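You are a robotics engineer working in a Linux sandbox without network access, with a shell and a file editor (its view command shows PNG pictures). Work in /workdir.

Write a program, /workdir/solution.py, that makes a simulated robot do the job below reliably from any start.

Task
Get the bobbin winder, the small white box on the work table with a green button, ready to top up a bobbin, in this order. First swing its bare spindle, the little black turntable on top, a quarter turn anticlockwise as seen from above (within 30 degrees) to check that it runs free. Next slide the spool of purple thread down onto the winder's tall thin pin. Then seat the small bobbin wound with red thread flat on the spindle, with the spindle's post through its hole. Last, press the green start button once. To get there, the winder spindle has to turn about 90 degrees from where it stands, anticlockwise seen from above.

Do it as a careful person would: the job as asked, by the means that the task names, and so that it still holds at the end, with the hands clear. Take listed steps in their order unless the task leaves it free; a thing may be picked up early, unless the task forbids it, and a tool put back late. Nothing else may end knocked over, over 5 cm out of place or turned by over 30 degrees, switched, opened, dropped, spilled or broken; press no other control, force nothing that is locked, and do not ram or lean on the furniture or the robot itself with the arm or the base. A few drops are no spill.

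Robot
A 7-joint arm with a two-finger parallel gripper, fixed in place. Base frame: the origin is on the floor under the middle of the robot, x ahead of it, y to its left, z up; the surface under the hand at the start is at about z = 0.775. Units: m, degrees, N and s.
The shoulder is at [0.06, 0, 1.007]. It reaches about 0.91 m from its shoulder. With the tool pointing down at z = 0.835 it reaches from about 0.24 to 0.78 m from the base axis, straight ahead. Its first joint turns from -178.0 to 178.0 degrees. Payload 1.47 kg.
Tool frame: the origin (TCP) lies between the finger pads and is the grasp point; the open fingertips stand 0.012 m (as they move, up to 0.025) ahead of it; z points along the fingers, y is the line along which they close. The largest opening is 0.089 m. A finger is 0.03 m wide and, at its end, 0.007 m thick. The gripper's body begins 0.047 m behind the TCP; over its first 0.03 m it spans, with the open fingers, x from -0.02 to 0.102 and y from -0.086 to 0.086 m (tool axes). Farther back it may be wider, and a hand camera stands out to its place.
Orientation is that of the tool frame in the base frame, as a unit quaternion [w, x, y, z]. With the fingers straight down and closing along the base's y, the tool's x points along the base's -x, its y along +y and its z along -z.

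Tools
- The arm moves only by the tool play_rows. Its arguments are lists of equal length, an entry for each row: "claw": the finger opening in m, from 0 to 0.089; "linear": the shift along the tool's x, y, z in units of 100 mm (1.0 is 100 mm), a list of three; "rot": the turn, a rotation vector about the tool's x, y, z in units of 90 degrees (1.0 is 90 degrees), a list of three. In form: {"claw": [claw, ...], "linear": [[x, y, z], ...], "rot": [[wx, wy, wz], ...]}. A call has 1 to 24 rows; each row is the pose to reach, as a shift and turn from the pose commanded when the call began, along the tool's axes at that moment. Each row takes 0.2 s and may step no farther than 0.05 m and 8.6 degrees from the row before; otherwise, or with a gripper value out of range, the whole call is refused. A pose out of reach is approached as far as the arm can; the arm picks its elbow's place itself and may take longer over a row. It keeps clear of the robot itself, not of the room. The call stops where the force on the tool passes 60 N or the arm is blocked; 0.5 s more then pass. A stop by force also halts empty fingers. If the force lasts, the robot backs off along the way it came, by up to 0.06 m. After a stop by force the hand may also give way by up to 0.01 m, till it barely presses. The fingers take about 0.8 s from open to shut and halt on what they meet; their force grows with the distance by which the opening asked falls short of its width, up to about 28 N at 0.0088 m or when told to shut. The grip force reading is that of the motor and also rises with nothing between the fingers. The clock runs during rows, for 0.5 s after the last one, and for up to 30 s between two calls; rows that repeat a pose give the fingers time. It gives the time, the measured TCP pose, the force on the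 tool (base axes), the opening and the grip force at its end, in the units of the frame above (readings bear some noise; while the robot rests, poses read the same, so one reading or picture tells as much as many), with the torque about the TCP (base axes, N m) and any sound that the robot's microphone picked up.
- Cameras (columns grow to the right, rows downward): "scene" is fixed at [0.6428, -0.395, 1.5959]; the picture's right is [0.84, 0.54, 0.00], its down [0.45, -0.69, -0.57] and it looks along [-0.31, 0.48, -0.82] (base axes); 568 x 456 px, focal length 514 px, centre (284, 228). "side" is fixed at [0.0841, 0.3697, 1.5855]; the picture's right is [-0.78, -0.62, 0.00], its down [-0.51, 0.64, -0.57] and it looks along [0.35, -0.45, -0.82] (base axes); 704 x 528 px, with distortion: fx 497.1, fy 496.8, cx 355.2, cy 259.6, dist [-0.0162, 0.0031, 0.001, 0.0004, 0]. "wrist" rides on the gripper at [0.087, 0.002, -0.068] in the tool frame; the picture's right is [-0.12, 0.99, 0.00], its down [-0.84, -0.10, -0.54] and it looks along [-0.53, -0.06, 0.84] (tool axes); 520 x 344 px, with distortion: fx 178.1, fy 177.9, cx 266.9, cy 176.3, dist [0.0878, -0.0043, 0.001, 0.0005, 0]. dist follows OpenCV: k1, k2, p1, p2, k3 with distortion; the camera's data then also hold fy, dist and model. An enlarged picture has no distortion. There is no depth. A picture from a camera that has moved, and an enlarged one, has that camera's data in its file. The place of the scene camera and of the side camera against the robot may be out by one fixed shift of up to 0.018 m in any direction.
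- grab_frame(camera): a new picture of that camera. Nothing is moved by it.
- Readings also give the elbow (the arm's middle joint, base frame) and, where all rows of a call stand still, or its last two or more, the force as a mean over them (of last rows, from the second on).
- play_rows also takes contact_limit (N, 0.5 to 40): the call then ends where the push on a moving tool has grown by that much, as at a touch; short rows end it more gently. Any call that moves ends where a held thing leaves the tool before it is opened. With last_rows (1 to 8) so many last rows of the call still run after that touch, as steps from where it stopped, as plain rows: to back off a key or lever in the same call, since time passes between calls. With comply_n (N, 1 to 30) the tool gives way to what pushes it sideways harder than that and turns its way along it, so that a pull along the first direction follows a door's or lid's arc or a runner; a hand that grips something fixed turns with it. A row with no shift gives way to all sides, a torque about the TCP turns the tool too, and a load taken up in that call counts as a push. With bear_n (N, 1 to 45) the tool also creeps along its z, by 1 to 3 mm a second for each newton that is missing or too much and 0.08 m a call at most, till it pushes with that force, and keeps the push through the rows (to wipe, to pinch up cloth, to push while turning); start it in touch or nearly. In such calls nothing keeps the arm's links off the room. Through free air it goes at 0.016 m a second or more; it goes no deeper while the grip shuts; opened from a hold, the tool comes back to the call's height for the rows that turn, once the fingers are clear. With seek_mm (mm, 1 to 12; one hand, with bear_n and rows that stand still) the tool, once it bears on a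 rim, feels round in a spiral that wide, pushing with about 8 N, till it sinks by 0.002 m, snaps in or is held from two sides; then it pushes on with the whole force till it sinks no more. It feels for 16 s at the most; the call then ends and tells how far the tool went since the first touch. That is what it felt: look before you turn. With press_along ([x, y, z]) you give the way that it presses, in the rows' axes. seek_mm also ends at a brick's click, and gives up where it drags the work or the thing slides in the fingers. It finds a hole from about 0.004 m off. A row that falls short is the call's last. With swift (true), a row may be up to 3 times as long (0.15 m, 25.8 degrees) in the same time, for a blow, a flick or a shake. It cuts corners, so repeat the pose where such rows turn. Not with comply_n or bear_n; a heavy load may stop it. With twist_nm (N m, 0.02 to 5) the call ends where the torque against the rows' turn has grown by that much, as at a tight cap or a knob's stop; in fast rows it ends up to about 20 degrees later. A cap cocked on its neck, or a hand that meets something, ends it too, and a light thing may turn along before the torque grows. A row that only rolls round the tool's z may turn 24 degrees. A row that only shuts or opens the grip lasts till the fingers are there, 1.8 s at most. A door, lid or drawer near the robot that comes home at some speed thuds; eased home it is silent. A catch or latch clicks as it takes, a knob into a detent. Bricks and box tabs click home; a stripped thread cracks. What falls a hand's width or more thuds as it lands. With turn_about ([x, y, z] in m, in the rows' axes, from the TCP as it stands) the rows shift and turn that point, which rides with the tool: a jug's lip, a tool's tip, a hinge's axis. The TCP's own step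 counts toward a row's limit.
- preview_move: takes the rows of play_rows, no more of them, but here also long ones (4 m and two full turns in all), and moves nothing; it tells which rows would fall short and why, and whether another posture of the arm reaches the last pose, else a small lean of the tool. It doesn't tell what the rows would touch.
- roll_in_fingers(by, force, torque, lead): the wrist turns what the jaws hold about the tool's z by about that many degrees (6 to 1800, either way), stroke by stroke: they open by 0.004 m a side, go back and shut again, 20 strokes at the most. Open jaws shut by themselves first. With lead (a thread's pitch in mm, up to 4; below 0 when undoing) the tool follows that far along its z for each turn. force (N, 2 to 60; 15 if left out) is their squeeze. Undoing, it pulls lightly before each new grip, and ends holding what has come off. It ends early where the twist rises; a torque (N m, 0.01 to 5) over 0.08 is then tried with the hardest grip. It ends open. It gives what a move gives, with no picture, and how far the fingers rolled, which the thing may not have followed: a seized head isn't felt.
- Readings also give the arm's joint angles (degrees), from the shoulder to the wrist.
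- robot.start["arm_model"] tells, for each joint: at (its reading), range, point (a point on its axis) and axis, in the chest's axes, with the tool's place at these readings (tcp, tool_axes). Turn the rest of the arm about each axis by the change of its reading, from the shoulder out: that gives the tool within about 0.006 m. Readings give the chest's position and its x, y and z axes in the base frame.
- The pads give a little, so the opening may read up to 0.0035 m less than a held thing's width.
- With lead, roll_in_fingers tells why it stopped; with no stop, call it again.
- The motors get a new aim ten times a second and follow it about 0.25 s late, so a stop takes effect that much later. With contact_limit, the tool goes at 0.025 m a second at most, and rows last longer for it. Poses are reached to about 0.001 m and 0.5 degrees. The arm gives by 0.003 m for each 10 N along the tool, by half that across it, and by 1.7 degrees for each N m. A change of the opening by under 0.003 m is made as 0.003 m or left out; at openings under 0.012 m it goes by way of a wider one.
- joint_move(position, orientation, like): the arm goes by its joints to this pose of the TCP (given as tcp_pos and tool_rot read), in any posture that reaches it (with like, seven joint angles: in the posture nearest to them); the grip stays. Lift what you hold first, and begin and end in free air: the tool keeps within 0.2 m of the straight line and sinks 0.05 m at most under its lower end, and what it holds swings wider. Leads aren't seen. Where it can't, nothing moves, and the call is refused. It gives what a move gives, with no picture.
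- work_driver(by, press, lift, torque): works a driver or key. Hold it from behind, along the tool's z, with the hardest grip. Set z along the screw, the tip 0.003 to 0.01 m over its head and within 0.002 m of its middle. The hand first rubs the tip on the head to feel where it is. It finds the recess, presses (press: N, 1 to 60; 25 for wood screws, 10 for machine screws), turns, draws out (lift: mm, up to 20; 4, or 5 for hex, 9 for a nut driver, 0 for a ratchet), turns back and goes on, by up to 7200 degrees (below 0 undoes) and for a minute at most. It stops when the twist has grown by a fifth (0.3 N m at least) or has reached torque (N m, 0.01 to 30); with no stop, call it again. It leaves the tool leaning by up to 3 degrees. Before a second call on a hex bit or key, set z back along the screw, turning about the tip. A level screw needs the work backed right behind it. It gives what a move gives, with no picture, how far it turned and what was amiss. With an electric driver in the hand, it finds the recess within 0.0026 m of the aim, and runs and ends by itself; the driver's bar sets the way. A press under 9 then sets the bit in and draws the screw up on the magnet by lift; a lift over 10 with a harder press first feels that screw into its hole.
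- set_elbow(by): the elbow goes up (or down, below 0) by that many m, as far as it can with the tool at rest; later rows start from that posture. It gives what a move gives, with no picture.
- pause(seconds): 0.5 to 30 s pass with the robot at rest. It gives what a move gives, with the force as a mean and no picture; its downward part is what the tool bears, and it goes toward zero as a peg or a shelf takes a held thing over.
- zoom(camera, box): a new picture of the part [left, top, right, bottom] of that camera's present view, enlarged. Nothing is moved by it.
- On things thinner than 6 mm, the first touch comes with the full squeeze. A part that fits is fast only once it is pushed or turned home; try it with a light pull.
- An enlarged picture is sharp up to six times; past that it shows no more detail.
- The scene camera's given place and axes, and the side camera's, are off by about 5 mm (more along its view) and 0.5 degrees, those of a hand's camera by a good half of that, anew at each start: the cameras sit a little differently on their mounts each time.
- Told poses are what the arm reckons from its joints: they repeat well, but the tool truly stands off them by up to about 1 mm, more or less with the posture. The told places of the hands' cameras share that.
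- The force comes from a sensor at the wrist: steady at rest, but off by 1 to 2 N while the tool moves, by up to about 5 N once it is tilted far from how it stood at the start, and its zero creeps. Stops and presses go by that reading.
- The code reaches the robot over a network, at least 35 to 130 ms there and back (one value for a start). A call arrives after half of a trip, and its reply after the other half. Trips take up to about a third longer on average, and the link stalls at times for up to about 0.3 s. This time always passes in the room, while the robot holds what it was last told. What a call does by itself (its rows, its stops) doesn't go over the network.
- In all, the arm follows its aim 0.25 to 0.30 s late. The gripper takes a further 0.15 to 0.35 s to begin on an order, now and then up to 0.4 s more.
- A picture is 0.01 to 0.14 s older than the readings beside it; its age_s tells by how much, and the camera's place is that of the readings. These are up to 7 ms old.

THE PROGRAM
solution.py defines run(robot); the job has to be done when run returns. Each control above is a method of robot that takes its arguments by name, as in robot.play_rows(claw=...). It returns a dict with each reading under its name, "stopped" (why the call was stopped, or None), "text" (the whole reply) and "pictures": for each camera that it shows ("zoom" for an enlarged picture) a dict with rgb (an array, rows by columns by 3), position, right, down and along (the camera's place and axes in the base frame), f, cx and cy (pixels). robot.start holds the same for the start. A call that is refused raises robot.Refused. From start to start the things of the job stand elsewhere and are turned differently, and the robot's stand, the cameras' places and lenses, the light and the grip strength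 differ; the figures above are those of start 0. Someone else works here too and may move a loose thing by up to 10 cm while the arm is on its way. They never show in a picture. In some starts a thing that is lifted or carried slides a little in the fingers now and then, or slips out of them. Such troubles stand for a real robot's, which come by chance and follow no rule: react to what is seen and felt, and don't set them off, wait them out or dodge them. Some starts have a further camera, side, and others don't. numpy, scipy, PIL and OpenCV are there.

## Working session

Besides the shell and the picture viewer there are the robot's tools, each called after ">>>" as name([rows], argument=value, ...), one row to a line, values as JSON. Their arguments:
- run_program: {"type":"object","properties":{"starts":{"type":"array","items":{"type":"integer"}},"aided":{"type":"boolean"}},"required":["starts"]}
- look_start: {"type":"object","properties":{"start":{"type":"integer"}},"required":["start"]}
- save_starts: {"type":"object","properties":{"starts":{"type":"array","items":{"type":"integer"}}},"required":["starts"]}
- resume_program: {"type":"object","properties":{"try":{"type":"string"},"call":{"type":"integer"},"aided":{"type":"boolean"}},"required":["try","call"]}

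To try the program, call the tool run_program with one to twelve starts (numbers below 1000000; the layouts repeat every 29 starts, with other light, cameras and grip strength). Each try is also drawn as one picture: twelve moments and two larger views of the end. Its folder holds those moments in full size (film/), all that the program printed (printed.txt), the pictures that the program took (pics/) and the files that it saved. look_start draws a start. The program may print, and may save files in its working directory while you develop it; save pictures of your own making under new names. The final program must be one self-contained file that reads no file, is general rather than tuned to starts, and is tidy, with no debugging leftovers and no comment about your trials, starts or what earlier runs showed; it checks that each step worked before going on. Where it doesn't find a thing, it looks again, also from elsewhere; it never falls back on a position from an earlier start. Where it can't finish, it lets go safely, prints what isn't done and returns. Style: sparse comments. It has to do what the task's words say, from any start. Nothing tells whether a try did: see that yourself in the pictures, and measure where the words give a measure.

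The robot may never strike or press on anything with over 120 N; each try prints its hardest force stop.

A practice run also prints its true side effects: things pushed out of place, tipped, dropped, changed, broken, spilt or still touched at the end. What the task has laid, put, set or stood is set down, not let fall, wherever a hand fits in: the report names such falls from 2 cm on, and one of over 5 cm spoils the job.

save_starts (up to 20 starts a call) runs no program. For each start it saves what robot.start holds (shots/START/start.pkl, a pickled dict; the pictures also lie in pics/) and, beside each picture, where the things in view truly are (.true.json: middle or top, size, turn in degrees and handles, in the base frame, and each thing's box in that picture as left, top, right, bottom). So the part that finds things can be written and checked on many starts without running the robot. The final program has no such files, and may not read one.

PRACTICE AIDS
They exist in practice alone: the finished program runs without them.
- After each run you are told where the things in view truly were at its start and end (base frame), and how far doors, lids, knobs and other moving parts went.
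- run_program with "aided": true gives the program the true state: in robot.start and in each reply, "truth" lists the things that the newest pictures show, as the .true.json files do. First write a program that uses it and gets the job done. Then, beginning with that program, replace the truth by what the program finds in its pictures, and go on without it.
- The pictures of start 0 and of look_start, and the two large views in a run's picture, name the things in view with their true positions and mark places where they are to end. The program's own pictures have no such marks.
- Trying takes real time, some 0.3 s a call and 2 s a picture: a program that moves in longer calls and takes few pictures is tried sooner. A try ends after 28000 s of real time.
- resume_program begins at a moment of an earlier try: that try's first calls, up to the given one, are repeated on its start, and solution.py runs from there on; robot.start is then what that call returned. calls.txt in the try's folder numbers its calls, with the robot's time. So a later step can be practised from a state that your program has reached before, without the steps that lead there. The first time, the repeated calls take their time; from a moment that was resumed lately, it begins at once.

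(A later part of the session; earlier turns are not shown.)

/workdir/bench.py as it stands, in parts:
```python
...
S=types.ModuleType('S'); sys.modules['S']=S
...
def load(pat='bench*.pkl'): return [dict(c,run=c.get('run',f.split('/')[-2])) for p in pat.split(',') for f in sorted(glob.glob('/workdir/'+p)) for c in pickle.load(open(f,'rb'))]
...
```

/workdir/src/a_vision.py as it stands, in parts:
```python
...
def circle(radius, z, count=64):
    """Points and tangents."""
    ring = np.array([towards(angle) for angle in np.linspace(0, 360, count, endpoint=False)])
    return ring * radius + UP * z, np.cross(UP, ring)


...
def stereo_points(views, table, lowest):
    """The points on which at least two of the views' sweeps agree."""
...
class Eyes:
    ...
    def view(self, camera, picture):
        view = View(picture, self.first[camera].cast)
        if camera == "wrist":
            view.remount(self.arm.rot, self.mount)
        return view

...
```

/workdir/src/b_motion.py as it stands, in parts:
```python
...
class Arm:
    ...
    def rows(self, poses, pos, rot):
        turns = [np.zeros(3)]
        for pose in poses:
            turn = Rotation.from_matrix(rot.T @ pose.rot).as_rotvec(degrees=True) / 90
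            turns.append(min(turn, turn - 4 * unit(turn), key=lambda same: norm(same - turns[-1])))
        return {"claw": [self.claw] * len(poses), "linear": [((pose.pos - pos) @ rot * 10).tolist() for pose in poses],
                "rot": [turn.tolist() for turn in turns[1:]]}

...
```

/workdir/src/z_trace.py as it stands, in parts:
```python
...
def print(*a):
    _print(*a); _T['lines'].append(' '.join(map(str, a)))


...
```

```bash
cd /workdir && cat src/c_job.py
```

```text
# ---------------------------------------------------------------- the job

ATTEMPTS = 12
SPARE, STAND_OFF, LIFT = 0.014, 0.065, 0.03
LEANS = (0, 12, -12, 24, -24, -35, 55)
PECKS = (0, 1, -1, 1j, -1j, 0, 2, -2, 1.4 + 1.4j, -1.4 - 1.4j, 1.4 - 1.4j, -1.4 + 1.4j)


class Winder(namedtuple("Winder", "hub turn")):
    """The top of the spindle's disc, and how the winder is turned, as a complex factor."""

    def point(self, place, height):
        return self.hub + [(place * self.turn).real, (place * self.turn).imag, height]

    def best_heading(self, place):
        """The heading with which a hand over that place sees both spindle and button."""
        return np.angle((BUTTON_PLACE / 2 - place) * self.turn, deg=True)


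def grasps(fix, room, heading, attempt):
    """Ways to grip the part near that heading; best are those that take it straight onto its peg, right way up."""
    height, twists, options = fix.centre[2] - fix.floor, range(-150, 151, 6 if attempt else 10), []
    if fix.tilt > 8:
        twists = [wrap(bearing(fix.axis) + turn - bearing(fix.centre - SHOULDER))
                  for turn in range(0, 360, 90 if fix.tilt > 70 else 180)]
    for twist, lean in itertools.product([twist for twist in twists if abs(twist) < 162], LEANS):
        centred = Pose.at(fix.centre, twist, lean)
        held = Held.of(fix, centred)
        upside_down = fix.part is SPOOL and held.axis[2] > 0
        cost = abs(held.lean) / 20 + 6 * upside_down if held.can_stand else 7 + attempt
        cost += abs(wrap(centred.heading - heading)) / 240 + abs(lean) / 20
        cost += 2 * room.hides(fix.centre, fix.centre + centred.rot @ [0.09, 0.0, -0.09])
        cos, sin, _ = towards(lean)
        for aside in (0.0, -0.005, 0.005, -0.009, 0.009):
            deepest = (height - 0.0015 - FINGER_HALF_WIDTH * abs(sin) - aside * sin) / cos
            for bite in {min(bite, deepest) for bite in (0.012, 0.002, -0.008)}:
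                if bite > (-0.009 if height > 0.02 else 0.0015):
                    held = held._replace(centre=np.array([aside, 0.0, TIP - bite]))
                    pose = centred.moved(-centred.rot @ held.centre)
                    poses = [pose.back(STAND_OFF), pose.back(STAND_OFF / 2), pose, pose.moved(LIFT * UP)]
                    options += [Option(cost + 70 * abs(aside) - 60 * bite - 50 * spare + 1.5 * (not held.fits_peg),
                                       poses, held.width + spare) for spare in (SPARE, SPARE / 2)]
    return options


class Job:
    def __init__(self, robot):
        self.robot = robot
        self.arm = Arm(robot)
        self.eyes = Eyes(robot, self.arm)
        self.table, self.points = ROUGH_TABLE_HEIGHT, np.zeros((0, 3))
        self.winder, self.pin_place, self.calibrated = None, PIN_PLACE, False
        self.turned, self.seated, self.pressed = 0.0, [], False
        self.release = None

    # Getting about

    def room(self, working_at=None):
        """The obstacles, less the winder's own top round the place of work."""
        points = self.points
        if self.winder:
            pin = self.winder.point(self.pin_place, DECK)
            radius, top = (SPOOL.radius, 2 * SPOOL.half) if SPOOL in self.seated else (PIN_RADIUS, PIN_TOP - DECK)
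            points = np.vstack([points] + [pin + circle(radius, z, 12)[0] for z in np.linspace(0, top, 5)])
        if working_at is not None:
            points = points[(apart(points, working_at) > 0.038) | (points[:, 2] > self.winder.hub[2] + 0.08)]
        return Room(self.table, points)

    def go_to_best(self, options, room):
        """Go to the first pose of the best option that has a free way and is in reach."""
        arm, barred = self.arm, []
        for option in itertools.takewhile(lambda _: len(barred) < 20, room.ranked(options, arm.held)):
            if any(option.poses[0].way_to(pose) < 0.035 for pose in barred):
                continue
            opening = arm.width if arm.held else min(arm.claw, option.opening)
            route = self.room().route(arm.pose, option.poses[0], opening, arm.held)
            if route and arm.can_follow(route + option.poses[1:]):
                arm.grip(min(arm.claw, opening))
                for pose in route:
                    arm.move(pose)
                if not arm.held:
                    arm.grip(option.opening)
                    arm.raise_elbow()
                return option
            barred.append(option.poses[0])
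        raise Failed("there is no room for the hand")

    def hover(self, point, height, heading, lean=0.0):
        """Go where the hand camera sees the point from the side, with about that heading."""
        room, options = self.room(), []
        for twist, aside, higher in itertools.product(TWISTS, (0.0, 0.05), (0.0, 0.05)):
            pose = Pose.at(point, twist, lean, (-aside, 0.0, height + higher))
            hidden = room.hides(point, pose.pos + pose.rot @ self.eyes.lens_place, beyond=0.035)
            cost = abs(wrap(pose.heading - heading)) / 90 + 15 * (aside + higher) + 2 * hidden
            options.append(Option(cost, [pose, pose.moved(-0.015 * UP)], 0.04))
        self.go_to_best(options, room)

    def overlook(self, point):
        """Go high up, where the hand camera looks down at the point."""
        reach = np.clip(norm(point[:2]), 0.42, 0.52)
        lean = 32 + np.clip(bearing([0.56, norm(point[:2]) - reach]), -20, 0)
        station = Pose.at(towards(bearing(point)) * reach + (self.table + 0.56) * UP, 0, lean, self.eyes.lens_place)
        self.go_to_best([Option(0, [station], WIDEST)], self.room())
        return station

    def descend(self, pose, release):
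        """Go down to the work by feel; release is the opening with which to come away."""
        self.release = release
        self.arm.move(pose, contact_limit=7)

    def withdraw(self):
        """Come away from the work: upward with a held part, else along the opened fingers."""
        arm = self.arm
        if arm.held:
            arm.move(arm.pose.moved(LIFT * UP), 0.012)
        else:
            arm.grip(self.release)
            arm.move(arm.pose.back(STAND_OFF), 0.015)
        self.release = None

    def push_down(self, floor, force, step=0.0022):
        """Push down in short steps till the hand stalls or passes floor, then ease off; tells if anything clicked."""
        arm, clicked = self.arm, False
        arm.shift(np.zeros(3))
        rest, top = arm.force, arm.pos[2]
        for _ in range(60):
            before = arm.pos[2]
            arm.shift(-UP * np.clip(min(top - before, before - floor) - 0.006, step, 3 * step))
            push = (arm.force - rest)[2]
            if "click" in str(arm.reply.get("heard")):
                clicked, force = True, push + 6
            enough = 6 if arm.held and arm.pos[2] < floor + 0.004 else force
            stalled = before - arm.pos[2] < 0.14 * step
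            if push > (enough if stalled else 46) or arm.pos[2] < floor or arm.reply["stopped"]:
                break
        if arm.held:
            arm.relax(rest)
        return clicked

    def press_on(self, point, depth, force):
        """Press down on the point with shut fingers, by that depth at most; tells whether it clicked."""
        poses = [Pose.at(point, twist, 0.0, (0.0, 0.0, TIP + 0.003)) for twist in TWISTS]
        options = [Option(abs(pose.heading - self.arm.pose.heading) / 90,
                          [pose.back(0.025), pose, pose.back(-0.003 - depth), pose.back(STAND_OFF)], 0.0)
                   for pose in poses]
        pose = self.go_to_best(options, self.room(point)).poses[1]
        self.arm.settle(pose.pos, np.array([0.0, 0.0, 0.025]), 0.001)
        self.descend(pose, 0.0)
        return self.push_down(point[2] + TIP - depth, force, 0.0012)

    # Finding things

    def survey(self, point):
        """Map the obstacles, finely round the point; returns a view of it from above."""
        station, wide, close = self.overlook(point), [], []
        for aside in [np.zeros(3)] + [0.065 * towards(station.heading + angle) for angle in (180, 90, 0, -90)]:
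            self.arm.move(station.moved(aside))
            wide.append(self.eyes.whole())
            close.append(self.eyes.close_up(point, 0.13))
        if not all(close):
            raise Failed("the place is out of the hand camera's view")
        coarse, fine = stereo_points(wide, self.table, -0.1), stereo_points(close, self.table, self.table - 0.15)
        coarse = coarse[coarse[:, 2] > self.table + np.where(apart(coarse, point) > 0.09, 0.022, 0.07)]
        tall = self.points[self.points[:, 2] > self.table + 0.2]
        self.points = np.vstack([solidify(np.vstack([coarse, tall]), self.table, 0.012),
                                 solidify(fine[fine[:, 2] > self.table + 0.007], self.table, 0.003)])
        return close[0]

    def search(self, part, near):
        """Cameras and places that may show the part: from here, in enlarged tiles, then from elsewhere."""
        grid = np.array([(x, y, near[2]) for x in np.arange(-0.2, 0.9, 0.22) for y in np.arange(-0.77, 0.8, 0.22)])
        tiles = sorted(grid[np.abs(norm(grid[:, :2], axis=1) - 0.53) < 0.33], key=lambda tile: apart(tile, near))[:11]
        for swing in (None, -55, 0, 55):
            if swing is not None:
                self.overlook(0.45 * towards(bearing(near) + swing))
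            for tile, camera in itertools.product([None, near] + tiles, self.eyes.names):
                view = self.eyes.whole(camera) if tile is None else self.eyes.close_up(tile, 0.14, camera)
                for place in likely_places(view, part, near[2])[:3] if view else ():
                    yield camera, place

    def see_winder(self, view, near, within):
        """Take the winder's place from its start button and its spindle, bare or not; tells whether both show."""
        button = view and locate(view, BUTTON, near, within)
        for mark in (DISC, BOBBIN) if button else ():
            spindle = locate(view, mark, button.at_height(near[2]), abs(BUTTON_PLACE), [UP])
            if not spindle:
                continue
            z = self.table - FOOT if self.calibrated else spindle.floor
            hub = spindle.at_height(z + mark.half) - mark.half * UP
            turn = complex(*(button.at_height(z + BUTTON_TOP) - hub)[:2]) / BUTTON_PLACE
            if abs(abs(turn) - 1) < 0.12:
                self.winder, self.table = Winder(hub, turn), z + FOOT
                return True
        return False

    def find_winder(self):
        near = self.winder.hub if self.winder else np.array([0.55, 0.0, self.table - FOOT])
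        for camera, place in self.search(BUTTON, near):
            if self.see_winder(self.eyes.close_up(place, 0.08, camera), place, 0.02):
                place = self.winder.point(BUTTON_PLACE, BUTTON_TOP)
                self.see_winder(self.survey(place), place, 0.12)
                return
        raise Hopeless("the winder is nowhere to be seen")

    def stand_over(self, place, height):
        """Hover over that place on the winder and sight the winder afresh; returns the place."""
        for aside in (0, 45, 0, -45, 0):
            point, middle = self.winder.point(place, height), self.winder.point(BUTTON_PLACE / 2, BUTTON_TOP)
            self.hover(point, 0.085, self.winder.best_heading(place) + aside)
            if any(self.see_winder(self.eyes.close_up(middle, radius), middle, radius) for radius in (0.05, 0.13)):
                if apart(self.winder.point(place, height), point) < 0.015:
                    return self.winder.point(place, height)
                self.survey(self.winder.point(BUTTON_PLACE, BUTTON_TOP))
            elif aside:
                self.find_winder()
        raise Failed("the winder doesn't show from close by")

    def calibrate(self):
        """View the spindle from all round, which gives its height and the hand camera's true pose."""
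        hub, fixes, tools = self.stand_over(0, 0.0), [], []
        for twist, lean, height in ((-140, 0, 0.07), (-90, 25, 0.08), (-50, 0, 0.07), (0, 0, 0.16),
                                    (50, 0, 0.07), (90, 25, 0.08), (140, 0, 0.07)):
            self.hover(hub, height, bearing(hub - SHOULDER) + twist, lean)
            fix = self.eyes.look_for(DISC, hub, 0.012)
            if fix:
                fixes.append(fix)
                tools.append(self.arm.rot)
            elif self.eyes.look_for(DISC, hub, 0.11):
                raise Failed("the winder is no longer where it was")
        if len(fixes) < 5:
            raise Failed("the spindle doesn't show from all round")
        self.eyes.mount, hub = solve_mount(fixes, tools)
        self.table, self.calibrated = hub[2] + FOOT, True

    def measure_pin(self):
        tip = self.stand_over(self.pin_place, PIN_TOP)
        foot, views = self.winder.point(self.pin_place, DECK), []
        for aside in (0, -70):
            self.hover(tip, 0.055, bearing(self.winder.hub - tip) + aside)
            views.append(self.eyes.close_up((foot + tip) / 2, 0.035))
        pin = locate_pin(views, foot)
        if pin is not None:
            self.pin_place = complex(*(pin - self.winder.hub)[:2]) / self.winder.turn

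    def inspect(self, part, place, heading):
        """Find the part with the hand camera from close by."""
        for aside in (0, 110, -110):
            self.hover(place, 0.11, heading + aside)
            fix = self.eyes.look_for(part, place, 0.04) or self.eyes.look_for(part, place, 0.12)
            fix = fix and self.eyes.look_for(part, fix.centre, 0.008)
            if fix and fix.match > 0.48:
                return fix
        return None

    def find(self, part, near, heading):
        """Find the loose part, with the obstacles round it mapped."""
        tried = []
        for camera, place in self.search(part, near * [1, 1, 0] + (self.table + part.half) * UP):
            fix = all(apart(place, other) > 0.02 for other in tried) and self.eyes.look_for(part, place, 0.02, camera)
            for _ in range(3 if fix else 0):
                place = fix.at_height(max(fix.centre[2], self.table + min(part.half, part.radius)))
                self.survey(place)
                fix = self.inspect(part, place, heading)
                if not fix:
                    tried.append(place)
                    self.overlook(0.45 * towards(bearing(place) - 55))
                    break
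                if apart(fix.centre, place) < 0.04 and (apart(self.points, fix.centre) < part.radius + part.half).any():
                    return fix
        raise Hopeless(f"the {part.name} is nowhere to be seen")

    def look_at_held(self):
        """See how the part sits in the fingers; tells whether it has slid."""
        arm, old = self.arm, self.arm.held
        axes = [arm.rot @ Rotation.from_euler("y", angle, degrees=True).apply(old.axis)
                for angle in sorted(range(-75, 91, 15), key=abs)]
        fix = self.eyes.look_again(old.part, arm.pos + arm.rot @ old.centre, axes)
        if not fix:
            return False
        new = Held.of(fix, arm)
        slid = norm(new.foot - old.foot) > 0.06 * old.part.radius or abs(new.lean - old.lean) > 3
        arm.held = new if slid else Held(old.part, (old.centre + new.centre) / 2, unit(old.axis + new.axis))
        return slid

    # Handling the parts

    def pick_up(self, fix, heading, attempt):
        arm, part, room = self.arm, fix.part, self.room().without(fix)
        option = self.go_to_best(grasps(fix, room, heading, attempt), room)
        pose = option.poses[2]
        for stand_off in (STAND_OFF, 0.0):
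            seen = self.eyes.look_again(part, fix.centre, [fix.axis, -fix.axis]) or (None if stand_off else fix)
            if not seen or norm(seen.centre - fix.centre) > 0.006 or abs(seen.axis @ fix.axis) < 0.96:
                raise Failed(f"the {part.name} is no longer where it was")
            pose, fix = pose.moved(seen.centre - fix.centre), seen
            if stand_off:
                arm.settle(pose.pos, np.array([0.0, 0.0, stand_off]), 0.0006, detour=0.003)
                self.descend(pose, option.opening)
        held = Held.of(fix, arm)
        arm.grip(held.width - 0.009)
        if abs(arm.width - held.width) > 0.004:
            raise Failed(f"the fingers missed the {part.name}")
        arm.held, self.points = held, Room(self.table, self.points).without(fix).points
        self.withdraw()

    def set_down(self):
        """Lower the held part till it rests on what is under it, and let go."""
        arm = self.arm
        self.release = arm.width + SPARE
        if arm.try_move(arm.pose.moved((self.table + 0.01 - arm.pos[2]) * UP), 0.004, contact_limit=4):
            raise Failed(f"there is nothing under the {arm.held.part.name}")
        arm.held = None
        self.withdraw()

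    def set_aside(self):
        """Set the held part down on a free spot before the winder: upright, or else lying crosswise to the arm."""
        room, held, options = self.room(), self.arm.held, []
        leans = [(held.lean - np.copysign(90, held.lean), 12)] + [(held.lean, 0)] * bool(held.can_stand)
        for nearer, swing in itertools.product((0.13, 0.18, 0.23), range(-12, 13, 6)):
            spot = (norm(self.winder.hub[:2]) - nearer) * towards(bearing(self.winder.hub) + swing)
            crowding = 0.2 / (apart(room.points, spot).min() + 0.001)
            for twist, (lean, cost) in itertools.product(TWISTS, leans):
                pose = Pose.at(spot + (self.table + 0.033) * UP, twist, lean, held.centre)
                cost += 2 * abs(pose.rot @ held.axis @ unit(spot)) + abs(pose.heading - self.arm.pose.heading) / 360
                options.append(Option(cost + crowding, [pose.moved(0.015 * UP), pose, pose.back(STAND_OFF)],
                                      held.width + SPARE))
        self.go_to_best(options, room)
        self.set_down()

    def line_up(self, point, tolerance):
        """Hold the part upright with the middle of its underside at the point."""
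        arm = self.arm
        for _ in range(5):
            lean = arm.held.lean if abs(arm.held.lean) > 2 else 0.0
            pose = Pose.at(point, arm.pose.heading - bearing(point - SHOULDER), lean, arm.held.foot)
            if arm.pose.way_to(pose) < 0.006 or arm.try_move(pose, contact_limit=5):
                arm.settle(point, arm.held.foot, tolerance, detour=0.003)
                if not self.look_at_held():
                    return
            arm.shift(0.006 * UP)
            self.look_at_held()
        raise Failed(f"the {arm.held.part.name} can't be lined up")

    def peg_of(self, part):
        """The place of its peg on the winder, and the heights of the peg's top and foot."""
        return (self.pin_place, PIN_TOP, DECK) if part is SPOOL else (0, POST_TOP, 0.0)

    def slide_on(self):
        """Put the held part over its peg, push it down and let go."""
        arm, part = self.arm, self.arm.held.part
        place, top, foot = self.peg_of(part)
        if not arm.held.fits_peg:
            raise Failed(f"the {part.name} needs another grip")
        tip, options = self.stand_over(place, top), []
        self.look_at_held()
        for twist in TWISTS:
            home = Pose.at(self.winder.point(place, foot), twist, arm.held.lean, arm.held.foot)
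            options.append(Option(abs(home.heading - arm.pose.heading) / 90,
                                  [home.moved((top - foot + 0.02) * UP), home, home.back(STAND_OFF)], arm.width + SPARE))
        self.release = self.go_to_best(options, self.room(tip)).opening
        play = part.rings[0][0] - PIN_RADIUS
        for index, peck in enumerate(PECKS):
            aim = tip + play * abs(peck) * towards(arm.pose.heading + np.angle(peck, deg=True))
            self.line_up(aim + 0.003 * UP, 0.35 * play)
            touch = (tip - arm.rot @ arm.held.foot)[2]
            self.push_down(touch - (top - foot) - 0.003, 10 if peck else 30 if index else 18)
            if arm.pos[2] < touch - 0.003:
                arm.held = None
                self.withdraw()
                return
            arm.shift((touch + 0.003 - arm.pos[2]) * UP)
        raise Failed(f"the {part.name} doesn't go over its peg")

    def gap_under(self, fix):
        """How far the part sits above the foot of its peg, or None if it isn't on the peg."""
        if not fix:
            return None
        place, top, foot = self.peg_of(fix.part)
        seat = self.winder.point(place, foot + fix.part.half)
        gap = fix.centre[2] - seat[2]
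        return gap if apart(fix.centre, seat) < 0.005 and fix.tilt < 20 and gap < top - foot - 0.0015 else None

    def look_at_seat(self, part):
        place, _, foot = self.peg_of(part)
        seat = self.winder.point(place, foot + part.half)
        return self.eyes.look_for(part, seat, 0.015) or self.inspect(part, seat, self.arm.pose.heading)

    # The steps

    def turn_spindle(self, attempt):
        arm = self.arm
        if not attempt:
            arm.try_move(arm.pose.moved((self.table + 0.42 - arm.pos[2]) * UP))
        if not self.calibrated:
            self.find_winder()
            self.calibrate()
            self.measure_pin()
        hub, grip, options = self.stand_over(0, 0.0), np.array([0.0, 0.0, TIP + 0.0035]), []
        for twist in range(TWISTS[0], TWISTS[-1] - 89, 15):
            sweep = [Pose.at(hub, twist + angle, 0.0, grip) for angle in range(0, 91, 18)]
            options.append(Option(abs(sweep[0].heading - arm.pose.heading) / 180,
                                  [sweep[0].back(0.03), *sweep, sweep[-1].back(STAND_OFF)], 0.03))
        self.descend(self.go_to_best(options, self.room(hub)).poses[1], 0.03)
        disc = self.eyes.look_for(DISC, hub, 0.008)
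        if not disc or apart(disc.at_height(hub[2]), hub) > 0.005:
            raise Failed("the spindle is not between the fingers")
        arm.settle(disc.at_height(hub[2]), grip, 0.0004, detour=0.003)
        arm.grip(0.0)
        if not 0.002 < arm.width < 0.008:
            raise Failed("the fingers missed the spindle's post")
        before = arm.pose
        arm.try_move(before._replace(heading=before.heading + 90 - self.turned), twist_nm=0.3)
        self.turned += arm.pose.heading - before.heading
        self.withdraw()
        if abs(self.turned - 90) > 10:
            raise Failed("the spindle doesn't run free")

    def put_on(self, part, attempt):
        place, _, foot = self.peg_of(part)
        heading = self.winder.best_heading(place) + (0, 0, 100, -100)[attempt % 4]
        fix = self.find(part, self.arm.pos if attempt else 0.7 * self.winder.hub, heading)
        if fix.floor > self.table + 0.035:
            self.stand_over(0, POST_TOP)
        if self.gap_under(fix) is None:
            self.pick_up(fix, heading, attempt)
            self.slide_on()
            fix = self.look_at_seat(part)
        gap = self.gap_under(fix)
        if gap is not None and gap > 0.0015:
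            self.press_on(self.winder.point(place, foot + gap + 2 * part.half), gap + 0.003, 20 + 8 * min(attempt, 3))
            self.withdraw()
            gap = self.gap_under(self.look_at_seat(part))
        if gap is None or gap > 0.002:
            raise Failed(f"the {part.name} is not down on its seat")
        self.seated.append(part)

    def press_start(self, attempt):
        if not self.pressed:
            self.stand_over(0, POST_TOP)
            self.pressed = self.press_on(self.winder.point(BUTTON_PLACE, BUTTON_TOP), 0.007, 44)
            self.withdraw()
        if not self.pressed:
            raise Hopeless("the start button gave no click")

    def recover(self):
        """Come away from the work with empty fingers, and let what has fallen come to rest."""
        arm, troubles = self.arm, (Failed, self.robot.Refused)
        with suppress(*troubles):
            if self.release is not None:
                self.withdraw()
            if arm.held:
                self.set_aside()
        with suppress(*troubles):
            if arm.held:
                self.set_down()
        with suppress(*troubles):
            arm.read(self.robot.pause(seconds=3))

    def do(self, name, step):
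        for attempt in range(ATTEMPTS):
            try:
                step(attempt)
                return True
            except (Failed, self.robot.Refused) as trouble:
                print(f"Trying to {name}: {trouble}.")
                self.recover()
                if isinstance(trouble, Hopeless) or self.arm.held:
                    break
        return False


def run(robot):
    job = Job(robot)
    steps = {"turn the spindle": job.turn_spindle,
             "slide the spool onto the pin": lambda attempt: job.put_on(SPOOL, attempt),
             "seat the bobbin": lambda attempt: job.put_on(BOBBIN, attempt),
             "press the start button": job.press_start}
    left = list(itertools.dropwhile(lambda name: job.do(name, steps[name]), steps))
    with suppress(Failed, robot.Refused):
        job.overlook(job.arm.pos)
    print(f"Not done: {', '.join(left)}." if left else "The winder is ready and started.")
```

```bash
cd /workdir && cat src/z_trace.py; cat t12.py; cat t15.py; cat tv.sh; cat sub.py; cat show2.py; ls; ls runs 2>/dev/null | tail -30
```

```text
# ---- development tracing (not part of the final program)
import pickle, time, traceback, sys
np.set_printoptions(suppress=True, linewidth=220, precision=1)
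_T = {'depth': 0, 'job': None, 'truth': {}, 'n': 0, 'calls': 0, 'log': [], 'draw': {}, 'lines': [], 'cases': [], 'views': {}}


def _fmt(v):
    if isinstance(v, Fix):
        name = {'purple': 'thread spool', 'red': 'wound bobbin', 'dark': 'winder bobbin seat'}.get(v.part.colour)
        t = _T['truth'].get(name)
        err = f" err{(v.centre - t.get('centre', t.get('top'))) * 1000}" if t else ''
        return f"Fix({v.part.colour} {v.centre * 1000} tilt {v.tilt * np.sign(v.axis[2]):.1f} m{v.match:.2f} #{getattr(v.view, 'n', '')}{err})"
    if isinstance(v, Part): return v.colour
    if isinstance(v, Pose): return f"Pose({v.pos * 1000} h{v.heading:.0f} l{v.lean:.1f})"
    if isinstance(v, Held): return f"Held({np.round(v.centre * 1000, 2).tolist()} {v.lean:.1f})"
    if isinstance(v, Option): return f"Opt({v.cost:.2f} {_fmt(v.poses[0])} w{v.opening * 1000:.0f})"
    if isinstance(v, View): return f"#{getattr(v, 'n', '')}"
    if isinstance(v, np.ndarray): return str(v * 1000) if v.size < 8 else f"arr{v.shape}"
    if isinstance(v, float): return f"{v:.4g}"
    if isinstance(v, complex): return f"{v:.4f}"
    if isinstance(v, (list, tuple)): return '[' + ', '.join(map(_fmt, v)) + ']' if len(v) < 5 else f"list{len(v)}"
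    if isinstance(v, (Room, Job, Arm, Eyes, dict)): return ''
    return str(v)


def _say(*a):
    _T['lines'].append(f"{_T['calls']:4d} " + ' ' * _T['depth'] + ' '.join(map(str, a)))


_print = print


def print(*a):
    _print(*a); _T['lines'].append(' '.join(map(str, a)))


def _trace(owner, name, enter=False, extra=None):
    old = owner[name] if isinstance(owner, dict) else getattr(owner, name, None)
    if old is None: return

    def new(*a, **k):
        args = ' '.join(filter(None, map(_fmt, a))); t = time.process_time()
        if enter: _say('>', name, args)
        _T['depth'] += 1
        try:
            r = old(*a, **k)
        finally:
            _T['depth'] -= 1
        t = time.process_time() - t
        if not enter or r is not None or extra:
            _say('<' if enter else '-', name, '' if enter else args, '=', _fmt(r), extra(r, *a) if extra else '', f"({t:.0f}s)" if t > 2 else '')
        return r
    owner.__setitem__(name, new) if isinstance(owner, dict) else setattr(owner, name, new)


def _drawn(r, view, *a):
    if r and hasattr(view, 'n'):
        im = _T['draw'][view.n]; fr = frame_about(r.axis); P = outline(r.part, (view.pos - r.centre) @ fr)[0]
        for u in view.project(P @ fr.T + r.centre)[::2]: cv2.circle(im, (int(u[0] * 16), int(u[1] * 16)), 8, (0, 255, 255), -1, cv2.LINE_AA, 4)
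    return ''


for _n in 'find_winder survey stand_over calibrate measure_pin turn_spindle inspect find pick_up slide_on line_up press_on put_on press_start recover look_at_seat push_down set_aside set_down'.split():
    _trace(Job, _n, True)
_trace(Job, 'go_to_best', extra=lambda r, s, o, room: f"clear {min(room.clearance(p, r.opening, s.arm.held) for p in r.poses):.2f} j{np.round(s.arm.reply['joint angles']).astype(int)} t{s.arm.reply['time']}")
_trace(Job, 'see_winder', extra=lambda r, s, *a: r and f"{np.round(s.winder.hub * 1000, 2).tolist()} {abs(s.winder.turn):.4f} {np.angle(s.winder.turn, deg=True):.2f} pin {s.pin_place:.4f}")
_trace(Job, 'look_at_held', extra=lambda r, s: _fmt(s.arm.held))
_trace(Arm, 'in_hand_', extra=lambda r, s, f: f"y {((f.centre - s.pos) @ s.rot)[1] * 1000:.2f}")
_trace(Arm, 'settle', extra=lambda r, s, p, o, *a: np.round((p - s.pos - s.rot @ o) * 1000, 2).tolist())
_old_locate = locate


def locate(view, part, near, within, axes=None, **k):
    r = _old_locate(view, part, near, within, axes, **k); _, n, cam, pic, cast, mount, pos, rot = _T['views'][view.n]
    t = _T['truth'].get({'purple': 'thread spool', 'red': 'wound bobbin', 'dark': 'winder bobbin seat'}.get(part.colour))
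    _T['cases'].append(dict(n=n, colour=part.colour, near=near, within=within, kw=dict(k, axes=axes), old=r and r.centre, held='depth' in k, cam=cam, pic=pic, cast=cast,
                            mount=mount, pos=pos, rot=rot, truth=t and np.array(t.get('centre', t.get('top')))))
    return r


_trace(globals(), 'locate', extra=_drawn)
_trace(globals(), 'locate_pin'); _trace(globals(), 'solve_mount')
_old_route, _old_view, _old_shift, _old_survey = Room.route, Eyes.view, Arm.shift, Job.survey


def _route(s, *a):
    t = time.process_time(); r = _old_route(s, *a)
    if not r or len(r) > 1: _say('- route', _fmt(a[0]), _fmt(r), f"{time.process_time() - t:.1f}s")
    return r


def _view(s, camera, picture):
    v = _old_view(s, camera, picture); _T['n'] += 1; v.n = _T['n']; _T['draw'][v.n] = v.rgb[:, :, ::-1].copy()
    _T['log'].append(('view', v.n, camera, dict(picture, rgb=cv2.imencode('.png', picture['rgb'])[1]), v.cast, s.mount, s.arm.pos, s.arm.rot))
    _T['views'][v.n] = _T['log'][-1]
    return v


def _shift(s, *a):
    _old_shift(s, *a)
    if sys._getframe(1).f_code.co_name in ('push_down', 'grip', 'relax'):
        _say('.', f"{a[0][2] * 1000:.1f}", s.pos * 1000, np.array(s.reply.get('mean force', s.reply['wrist_force'])), s.width, s.reply.get('heard', ''))


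def _survey(s, point):
    r = _old_survey(s, point); _T['log'].append(('cloud', _T['calls'], point, s.table, s.points.astype(np.float32))); return r


Room.route, Eyes.view, Arm.shift, Job.survey = _route, _view, _shift, _survey


class _Robot:
    def __init__(s, r): s.r, s.start, s.Refused = r, r.start, r.Refused

    def __getattr__(s, name):
        def call(**k):
            _T['calls'] += 1; d = getattr(s.r, name)(**k); seen = {}
            for t in d.get('truth') or []:
                if t['name'] != 'thread spool' or abs(max(t.get('size', [0])) - .054) < .01: seen.setdefault(t['name'], t)
            _T['truth'].update(seen)
            now = (_T['truth'].get('winder spindle', {}).get('now', 0), _T['truth'].get('winder bobbin seat', {}).get('yaw'))
            if now != _T.get('now') and now[1] is not None: _T['now'] = now; _say('~ spindle', *now, 'bobbin', _T['truth'].get('wound bobbin', {}).get('yaw'), d.get('moment'))
            if d.get('stopped') or d.get('heard'): _say('!', name, d.get('stopped'), d.get('heard'), d.get('tcp_pos'), d.get('wrist_force'))
            if name == 'preview_move' and 'short' in d['text']: _say('!', d['text'][:150])
            if 'tcp_pos' in d: _T['log'].append(('arm', _T['calls'], {x: d[x] for x in d if x not in ('pictures', 'text', 'truth')}))
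            return d
        return call


_old_run = run


def run(robot):
    try:
        _old_run(_Robot(robot))
    except Exception:
        traceback.print_exc(file=sys.stdout)
    _T['log'].append(('start', robot.start))
    pickle.dump(_T['log'], open('log.pkl', 'wb'))
    pickle.dump({n: cv2.imencode('.jpg', im)[1] for n, im in _T['draw'].items()}, open('drawn.pkl', 'wb'))
    pickle.dump(_T['cases'], open('cases.pkl', 'wb'))
    print('END calls', _T['calls'], 'pictures', _T['n'])
    open('trace.txt', 'w').write('\n'.join(_T['lines']))
import pickle,sys,numpy as np,types,glob,re,cv2
from bench import *
def case(run,n):
    c=[c for c in pickle.load(open(f'runs/{run}/cases.pkl','rb')) if c['n']==n][0]
    fix=S.locate(view(c),P[c['colour']],c['near'],c['within'],**c['kw'])
    L=pickle.load(open(f'runs/{run}/log.pkl','rb')); i=[i for i,l in enumerate(L) if l[0]=='view' and l[1]==n][0]
    cl=[l for l in L[:i] if l[0]=='cloud'][-1]
    return fix,S.Room(cl[3],cl[4].astype(float)).without(fix)
def why(room,pose,opening):
    links=S.arm_links(pose)
    if links is None: return 'nolink'
    m,h,rr,g=S.hand_boxes(opening,None); rot=pose.rot
    t=2*(pose.pos[2]+m@rot[2]-h@np.abs(rot[2])-rr-room.table)/g; t[0]=9
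    d=(np.linalg.norm(np.maximum(np.abs(((room.points-pose.pos)@rot)[:,None]-m)-h,0),axis=2)-rr)/g
    i,k=np.unravel_index(d.argmin(),d.shape)
    return f"table box{t.argmin()} {t.min():.2f} | box{k} {d.min():.2f} {(room.points[i]-[0,0,room.table])*1000} | arm {[round(S.distance_to_line(room.points,*l)*1000) for l in links]} low {(min(e[2] for l in links for e in l)-room.table)*1000:.0f}"
if __name__=='__main__':
  for n in map(int,sys.argv[2:]):
    fix,room=case(sys.argv[1],n); print(n,fix.centre*1000,fix.axis.round(2).tolist(),fix.match); best={}
    for o in S.grasps(fix,room,0,0):
        cs=[room.clearance(p,o.opening) for p in o.poses]; r=min(cs+[1.5]); k=(round(o.poses[0].heading),o.poses[0].lean)
        tot=o.cost+3*(1.5/max(r,.01)-1)
        if k not in best or tot<best[k][0]: best[k]=(tot,r,o,int(np.argmin(cs)))
    for k,(tot,r,o,i) in sorted(best.items(),key=lambda x:x[1][0])[:(999)]:
        if k[1] in (-35,55) if fix.tilt>70 else tot<12: print('  ',k,f'{o.cost:.1f} {tot:.1f} {r:.2f}',i,why(room,o.poses[i],o.opening))
from t12 import *
ims=[]
for n in map(int,sys.argv[2:]):
    fix,room=case(sys.argv[1],n); im=np.zeros((500,500,3),np.uint8); p=room.points; p=p[np.argsort(p[:,2])]
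    for q in p:
        u=(q-fix.centre)[:2]*[6000,-6000]+250
        if np.abs(u).max()<600: cv2.circle(im,tuple(u.astype(int)),3,cv2.applyColorMap(np.uint8([[min(255,(q[2]-room.table)/.06*255)]]),cv2.COLORMAP_JET)[0,0].tolist(),-1)
    cv2.circle(im,(250,250),int(fix.part.radius*6000),(255,255,255),1); ims.append(im)
cv2.imwrite('pics/m.png',np.hstack(ims))
# condensed trace: tv.sh RUN FROM TO
sed -n "${2:-1},${3:-\$}p" /workdir/runs/$1/trace.txt | cut -c1-200 | grep -v "in_hand\|green\| \. [-0-9]\|route\|< inspect\|< find\|> inspect\|> find\|survey\|stand_over\|go_to_best\|settle\|dark\|< look_at_seat\|< push_down" | sed 's/ \+/ /g; s/list[0-9]* //; s/Fix(\(purple\|red\) /(/'
def sub(f,*pairs):
    s=open(f).read()
    for a,b in pairs:
        assert a in s,a
        s=s.replace(a,b)
    open(f,'w').write(s)
import sys,pickle,cv2
from mont import mont
ims=[]
for a in sys.argv[1:]:
    if 'start' in a: D=pickle.load(open(f'/workdir/runs/{a}/drawn.pkl','rb')); r=a.split('start')[1]; continue
    for n in range(int(a.split('-')[0]),int(a.split('-')[-1])+1):
        im=cv2.imdecode(D[n],1); cv2.putText(im,f'{r}:{n}',(5,30),0,1,(0,0,255),2); ims.append(im)
c=2 if len(ims)<5 else 3 if len(ims)<13 else 4 if len(ims)<21 else 6
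mont(ims,'/workdir/pics/m.png',c,1560//c,1032//c)
bench.py
bench0.pkl
build.sh
d1.txt
d2.txt
dbg.py
dims.py
e1.py
e2.py
e3.py
explib.py
held.py
last.pkl
mkbench.py
mont.py
one.py
pics
rep.py
runs
short.sh
shots
show.py
show2.py
solution.py
src
src_v1
src_v2
start0
sub.py
t0.py
t1.py
t10.py
t11.py
t12.py
t13.py
t14.py
t15.py
t2.py
t3.py
t4.py
t5.py
t6.py
t7.py
t8.py
t9.py
tr.py
tv.sh
v0.py
011_start10
011_start11
011_start2
012_start3
012_start4
012_start5
012_start6
012_start7
012_start8
013_start12
013_start13
013_start14
013_start4
013_start9
014_start0
014_start1
014_start10
014_start11
014_start2
014_start4
015_start0
016_start0
016_start11
016_start29
016_start7
017_start0
017_start11
017_start14
017_start7
018_start0
```

```bash
cd /workdir && python3 t12.py 017_start11 79 100 120 142 2>&1 | cut -c1-200 | head -50; grep -v "^ *[0-9]" runs/017_start11/trace.txt; cat t13.py; cat bench.py | head -30
```

```text
79 [399.1 492.3 745.5] [-0.0, 0.0, 1.0] 0.7944305272969524
   (-95, 0) 0.1 4.8 0.58 0 table box0 9.00 | box9 1.31 [359.1 542.4 286.5] | arm [69, 95] low 339
   (-85, 0) 0.0 4.9 0.57 0 table box0 9.00 | box9 1.35 [359.1 542.4 286.5] | arm [69, 96] low 339
   (-75, 0) -0.0 5.0 0.56 0 table box0 9.00 | box6 1.38 [411.3 564.9 200.2] | arm [68, 96] low 339
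   (-65, 0) -0.1 5.2 0.55 0 table box0 9.00 | box9 1.40 [359.1 542.4 286.5] | arm [68, 96] low 339
   (-55, 0) -0.1 5.5 0.53 0 table box0 9.00 | box9 1.41 [359.1 542.4 286.5] | arm [67, 95] low 339
   (-45, 0) -0.1 5.8 0.50 0 table box0 9.00 | box5 1.39 [411.3 564.9 200.2] | arm [66, 95] low 339
   (45, 0) 0.0 6.1 0.50 2 table box1 5.32 | box1 0.50 [393.2 510.7  11.8] | arm [87, 108] low 277
   (135, 0) 0.2 6.2 0.50 0 table box0 9.00 | box8 1.11 [374.6 569.8 220.4] | arm [66, 95] low 339
   (125, 0) 0.2 8.8 0.39 0 table box0 9.00 | box8 0.39 [374.6 569.8 220.4] | arm [67, 95] low 339
100 [399.2 492.4 744.9] [-0.01, 0.0, 1.0] 0.8059603254979877
120 [399.4 492.3 745.5] [-0.01, 0.01, 1.0] 0.8103123285103795
142 [399.  492.3 745.3] [-0.0, 0.0, 1.0] 0.8330384616037361
   (-95, 0) 0.1 4.8 0.58 0 table box0 9.00 | box9 1.31 [359.1 542.4 286.5] | arm [69, 95] low 339
   (-85, 0) 0.0 4.9 0.57 0 table box0 9.00 | box9 1.35 [359.1 542.4 286.5] | arm [69, 96] low 339
   (-75, 0) -0.0 5.0 0.56 0 table box0 9.00 | box6 1.38 [411.3 564.9 200.2] | arm [68, 96] low 339
   (-65, 0) -0.1 5.2 0.55 0 table box0 9.00 | box9 1.40 [359.1 542.4 286.5] | arm [68, 96] low 339
   (-55, 0) -0.1 5.5 0.53 0 table box0 9.00 | box9 1.41 [359.1 542.4 286.5] | arm [67, 95] low 339
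   (45, 0) 0.0 6.4 0.48 2 table box1 5.21 | box1 0.48 [394.3 509.3  11.5] | arm [87, 108] low 277
   (-45, 0) 0.0 6.9 0.45 2 table box1 5.21 | box1 0.45 [411.1 517.4  11.9] | arm [85, 110] low 277
   (135, 0) 0.4 7.3 0.45 2 table box1 5.21 | box1 0.45 [411.1 517.4  11.9] | arm [85, 110] low 277
   (125, 0) -0.1 8.5 0.39 0 table box0 9.00 | box8 0.39 [374.6 569.8 220.4] | arm [64, 92] low 339
Trying to seat the bobbin: the arm did not get there (stopped in row 5: the force on the tool changed by as much as was asked; the commanded pose now lies on the row's line, as far along as the tool got).
Trying to seat the bobbin: there is no room for the hand.
Trying to seat the bobbin: there is no room for the hand.
The winder is ready and started.
END calls 374 pictures 149
import pickle,sys,numpy as np,cv2
from bench import *
ims=[]
for run,k in zip(sys.argv[1::2],sys.argv[2::2]):
    L=pickle.load(open(f'runs/{run}/log.pkl','rb')); i=[i for i,l in enumerate(L) if l[0]=='cloud'][int(k)]; cl=L[i]
    l=[l for l in L[:i] if l[0]=='view'][-10]
    v=view(dict(pic=l[3],cast=l[4],cam='wrist',rot=l[7],mount=l[5])); im=cv2.resize(v.rgb[:,:,::-1],None,fx=3,fy=3)
    p=cl[4]; p=p[np.argsort(p[:,2])]
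    for u,z in zip(v.project(p),p[:,2]-cl[3]):
        if z>.1: cv2.circle(im,(int(u[0]*3),int(u[1]*3)),2,cv2.applyColorMap(np.uint8([[min(255,z/.35*255)]]),cv2.COLORMAP_JET)[0,0].tolist(),-1)
    ims.append(im[50:750])
cv2.imwrite('pics/m.png',np.vstack(ims))
import pickle,numpy as np,cv2,sys,time,glob,types,os
os.environ['OMP_NUM_THREADS']='1'
from multiprocessing import Pool
np.set_printoptions(suppress=True,precision=1,linewidth=200)
S=types.ModuleType('S'); sys.modules['S']=S
exec(''.join(open(f'/workdir/src/{f}.py').read() for f in('a_vision','b_motion','c_job')),S.__dict__)
P=dict(purple=S.SPOOL,red=S.BOBBIN,dark=S.DISC,green=S.BUTTON)
def load(pat='bench*.pkl'): return [dict(c,run=c.get('run',f.split('/')[-2])) for p in pat.split(',') for f in sorted(glob.glob('/workdir/'+p)) for c in pickle.load(open(f,'rb'))]
def view(c):
    v=S.View(dict(c['pic'],rgb=cv2.imdecode(c['pic']['rgb'],1)),c['cast'])
    if c['cam']=='wrist': v.remount(c['rot'],c['mount'])
    return v
def do(i):
    c=C[i]; v=view(c); k=c.get('kw',{}); t=time.process_time()
    if 'kw' not in c:
        if c['up']: k=dict(axes=[S.UP])
        if c['held']: k=dict(axes=[S.UP]+[c['rot']@S.Pose(None,0.,a).rot[2] for a in range(0,180,15)],normal=S.unit(v.pos-c['near']),depth=.02)
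    f=S.locate(v,P[c['colour']],c['near'],c['within'],**k)
    return (f and (f.centre,f.axis,f.match)),time.process_time()-t,v.pos
def draw(c,r):
    v=view(c); im=np.clip(v.rgb[:,:,::-1]*1.3,0,255).astype(np.uint8).copy(); p=P[c['colour']]
    if r:
        fr=S.frame_about(r[1])
        for u in v.project(S.outline(p,(v.pos-r[0])@fr)[0]@fr.T+r[0]): cv2.circle(im,(int(u[0]*16),int(u[1]*16)),6,(0,255,255),-1,cv2.LINE_AA,4)
    at=r[0] if r else c['truth'] if c['truth'] is not None and np.linalg.norm(c['truth']-c['near'])<.06 else c['near']
    u=v.project(at).astype(int); h=int(v.scale(at)*1.6*np.hypot(p.radius,p.half))
    cr=im[max(0,u[1]-h):u[1]+h,max(0,u[0]-h):u[0]+h]
    return cv2.resize(cr if cr.size else im,(260,260),interpolation=cv2.INTER_CUBIC)
if __name__=='__main__':
    cv2.setNumThreads(1); C=load(sys.argv[2] if len(sys.argv)>2 else 'bench*.pkl'); sel=eval('lambda c:'+(sys.argv[1] if len(sys.argv)>1 else 'True'))
```

```bash
cd /workdir && n=$(grep -n "Trying to seat" runs/017_start11/trace.txt | head -1 | cut -d: -f1); sed -n "$((n-14)),$((n+6))p" runs/017_start11/trace.txt | cut -c1-260; echo ......; grep -n "pick_up red\|> pick_up" runs/017_start11/trace.txt; tail -75 runs/017_start11/trace.txt | head -30 | cut -c1-220
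```

```text
 181   > inspect red [398.2 494.5 762.1] -77.14
 183     . 0.0 [ 360.1  332.8 1194.8] [-0.3 -0.5 -0.4] 0.0401 
 185    - go_to_best list84 = Opt(0.77 Pose([407.4 445.3 872.1] h-79 l0.0) w40) clear 1.43 j[ 38  24  16 102  -8  55 137] t278.9 
 186    - locate #78 red [398.2 494.5 762.1] 0.04 = Fix(red [399.  492.5 745.5] tilt 0.1 m0.72 #78 err[0.  0.5 0.5])  
 187    - locate #79 red [399.  492.5 745.5] 0.008 = Fix(red [399.1 492.3 745.5] tilt 0.2 m0.79 #79 err[0.1 0.3 0.5])  
 187   < inspect  = Fix(red [399.1 492.3 745.5] tilt 0.2 m0.79 #79 err[0.1 0.3 0.5])  (3s)
 187  < find  = Fix(red [399.1 492.3 745.5] tilt 0.2 m0.79 #79 err[0.1 0.3 0.5])  (35s)
 187  > pick_up Fix(red [399.1 492.3 745.5] tilt 0.2 m0.79 #79 err[0.1 0.3 0.5]) -77.14 0
 187    - route Pose([406.8 445.8 872.4] h-79 l0.2) [Pose([399.5 466.2 872.4] h40 l0.0), Pose([392.2 486.5 831.6] h40 l0.0)] 0.2s
 189    . 0.0 [406.8 445.7 872.5] [ 0.1 -0.2 -0. ] 0.0269 
 193   - go_to_best list924 = Opt(0.51 Pose([392.2 486.5 831.6] h40 l0.0) w27) clear 0.36 j[ 36  34  24  97 -16  53  25] t293.4 
 194   - locate #80 red [399.1 492.3 745.5] 0.008 = Fix(red [399.4 492.  745.2] tilt 0.2 m0.84 #80 err[ 0.4 -0.   0.2])  
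 196   - settle [392.6 486.1 766.2] [ 0.  0. 65.] 0.0006 = None [0.15, -0.07, 0.21] 
 197   ! play_rows stopped in row 5: the force on the tool changed by as much as was asked; the commanded pose now lies on the row's line, as far along as the tool got None [0.3928, 0.4868, 0.7784] [0.4, 0.1, 0.4]
Trying to seat the bobbin: the arm did not get there (stopped in row 5: the force on the tool changed by as much as was asked; the commanded pose now lies on the row's line, as far along as the tool got).
 197 > recover 
 199 > put_on red 1
 199  > find red [392.9 486.  842.9] -77.14
 201   - locate #82 red [928.4  -6.4 745.1] 0.02 = None  
 202   - locate #83 red [854.1 -71.2 745.1] 0.02 = None  
 203   - locate #84 red [840.4 -28.5 745.1] 0.02 = None  
......
76: 100  > pick_up Fix(purple [239.8 575.9 765.5] tilt 0.3 m0.64 #39 err[ 0.8 -0.1 -0.5]) 144.2 0
142: 187  > pick_up Fix(red [399.1 492.3 745.5] tilt 0.2 m0.79 #79 err[0.1 0.3 0.5]) -77.14 0
170: 232  > pick_up Fix(red [399.2 492.4 744.9] tilt 0.3 m0.81 #100 err[ 0.2  0.4 -0.1]) -77.14 1
193: 269  > pick_up Fix(red [399.4 492.3 745.5] tilt 0.6 m0.81 #120 err[0.4 0.3 0.5]) 22.86 2
217: 306  > pick_up Fix(red [399.  492.3 745.3] tilt 0.3 m0.83 #142 err[0.  0.3 0.3]) -177.1 3
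 319  > slide_on 
 319   > stand_over 0 0.011
 319     - route Pose([405.  485.9 799.1] h130 l0.1) [Pose([473.4 399.7 882.5] h130 l0.1), Pose([555.1 440.4 882.5] h-78 l0.0)] 0.3s
 324    - go_to_best list84 = Opt(0.01 Pose([555.1 440.4 882.5] h-78 l0.0) w40) clear 2.95 j[ 54  44 -20  69  15  69 112] t540.5 
 325     - locate #145 green [560.9 414.8 789.5] 0.05 = Fix(green [566.6 388.3 791.3] tilt 0.0 m0.79 #145)  
 325     - locate #145 dark [566.5 388.7 789.5] 0.05248 [[   0.    0. 1000.]] = Fix(dark [554.8 440.1 786.7] tilt 0.0 m0.92 #145 err[0.8 0.1 0.7])  
 325    - see_winder #145 [560.9 414.8 789.5] 0.05 = True [554.73, 440.2, 786.54] 1.0064 43.79 pin -0.0003-0.0952j 
 325   < stand_over  = [554.7 440.2 797.5]  
 326    - locate #146 red [556.8 431.7 860.1] 0.008 = Fix(red [556.8 431.9 859.5] tilt 0.7 m0.85 #146 err[-0.2 -0.1  0.5])  
 326   - look_at_held  = False Held([8.74, 0.0, 22.92] 0.0) 
 328   - go_to_best list21 = Opt(0.00 Pose([553.  448.8 846.4] h-78 l0.0) w34) clear 1.89 j[ 56  49 -22  68  18  66 112] t543.7 
 328   > line_up [554.7 440.2 800.5] 0.0001925
 333    - settle [554.7 440.2 800.5] [ 8.7  0.  28.8] 0.0001925 = None [-0.15, -0.01, 0.44] 
 334     - locate #147 red [554.9 440.2 806. ] 0.008 = Fix(red [554.9 440.4 805.8] tilt 0.4 m0.85 #147 err[-0.1  0.4  0.8])  
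 334    - look_at_held  = False Held([8.68, 0.0, 23.04] 0.0) 
 334   > push_down 0.8125 18
 335    . 0.0 [553.  448.7 829. ] [ 0.1 -0.5 -0.2] 0.0199 
 336    . -2.2 [553.1 448.9 827. ] [ 0.4 -0.4  0. ] 0.0199 
 337    . -2.2 [553.2 448.9 826.9] [-0.8 -1.3  2.7] 0.0199 
 338    ~ spindle 90.4 -136.0 bobbin -180.0 [-0.03, 0.08, -0.02]
 338    . -2.2 [553.3 448.9 826.2] [-1.5 -1.8  4.7] 0.0199 
 339    . -2.2 [553.3 449.  825.5] [-2.7 -2.6  6.7] 0.0199 
 340    ~ spindle 90.5 -136.0 bobbin -180.0 [-0.11, 0.1, -0.03]
 340    . -2.2 [553.3 449.  824.3] [-3.7 -3.5  8.8] 0.0199 
 341    ~ spindle 92.3 -136.0 bobbin -180.0 [-0.14, 0.1, -0.05]
 341    . -2.2 [553.5 448.9 821.7] [-3.9 -3.7  8.7] 0.0199 
 342    ~ spindle 92.8 -136.0 bobbin -180.0 [-0.07, 0.09, -0.04]
 342    . -2.2 [553.5 448.7 819.1] [-3.9 -3.6  8.5] 0.0199 
 343    ~ spindle 93.0 -136.0 bobbin -180.0 [-0.07, 0.1, -0.04]
 343    . -2.2 [553.6 448.8 817.4] [-3.9 -3.7  8.4] 0.0199 
```

```bash
cd /workdir && cat > t16.py <<'E'
from t12 import *
from scipy.spatial import cKDTree
run=sys.argv[1]; L=pickle.load(open(f'runs/{run}/log.pkl','rb')); rows=[]
idx=[i for i,l in enumerate(L) if l[0]=='cloud']
for k in map(int,sys.argv[2:]):
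    i=idx[k]; cl=L[i]; vs=[l for l in L[:i] if l[0]=='view'][-10:]
    vs=[view(dict(pic=l[3],cast=l[4],cam='wrist',rot=l[7],mount=l[5])) for l in vs[1::2]]
    table=cl[3]; fine=S.stereo_points(vs,table,table-.15); fine=fine[fine[:,2]>table+.007]
    cnt=cKDTree(fine).query_ball_point(fine,0.006,return_length=True)
    ims=[]
    for th in (0,8,20):
        p=fine[cnt>th]; p=p[np.argsort(p[:,2])]; im=np.zeros((400,400,3),np.uint8)
        for q in p:
            u=(q-cl[2])[:2]*[3000,-3000]+200
            if np.abs(u).max()<600: cv2.circle(im,tuple(u.astype(int)),2,cv2.applyColorMap(np.uint8([[min(255,(q[2]-table)/.06*255)]]),cv2.COLORMAP_JET)[0,0].tolist(),-1)
        cv2.circle(im,(200,200),30,(255,255,255),1); ims.append(im)
    rows.append(np.vstack(ims)); print(k,len(fine),(cnt>8).sum(),(cnt>20).sum())
cv2.imwrite('pics/m.png',np.hstack(rows))
E
python3 t16.py 017_start11 2 3 4 5
```

```text
Still running in the background as job /tmp/bash_jobs.1000/7df3d896c4a0 (pid 5091).
```

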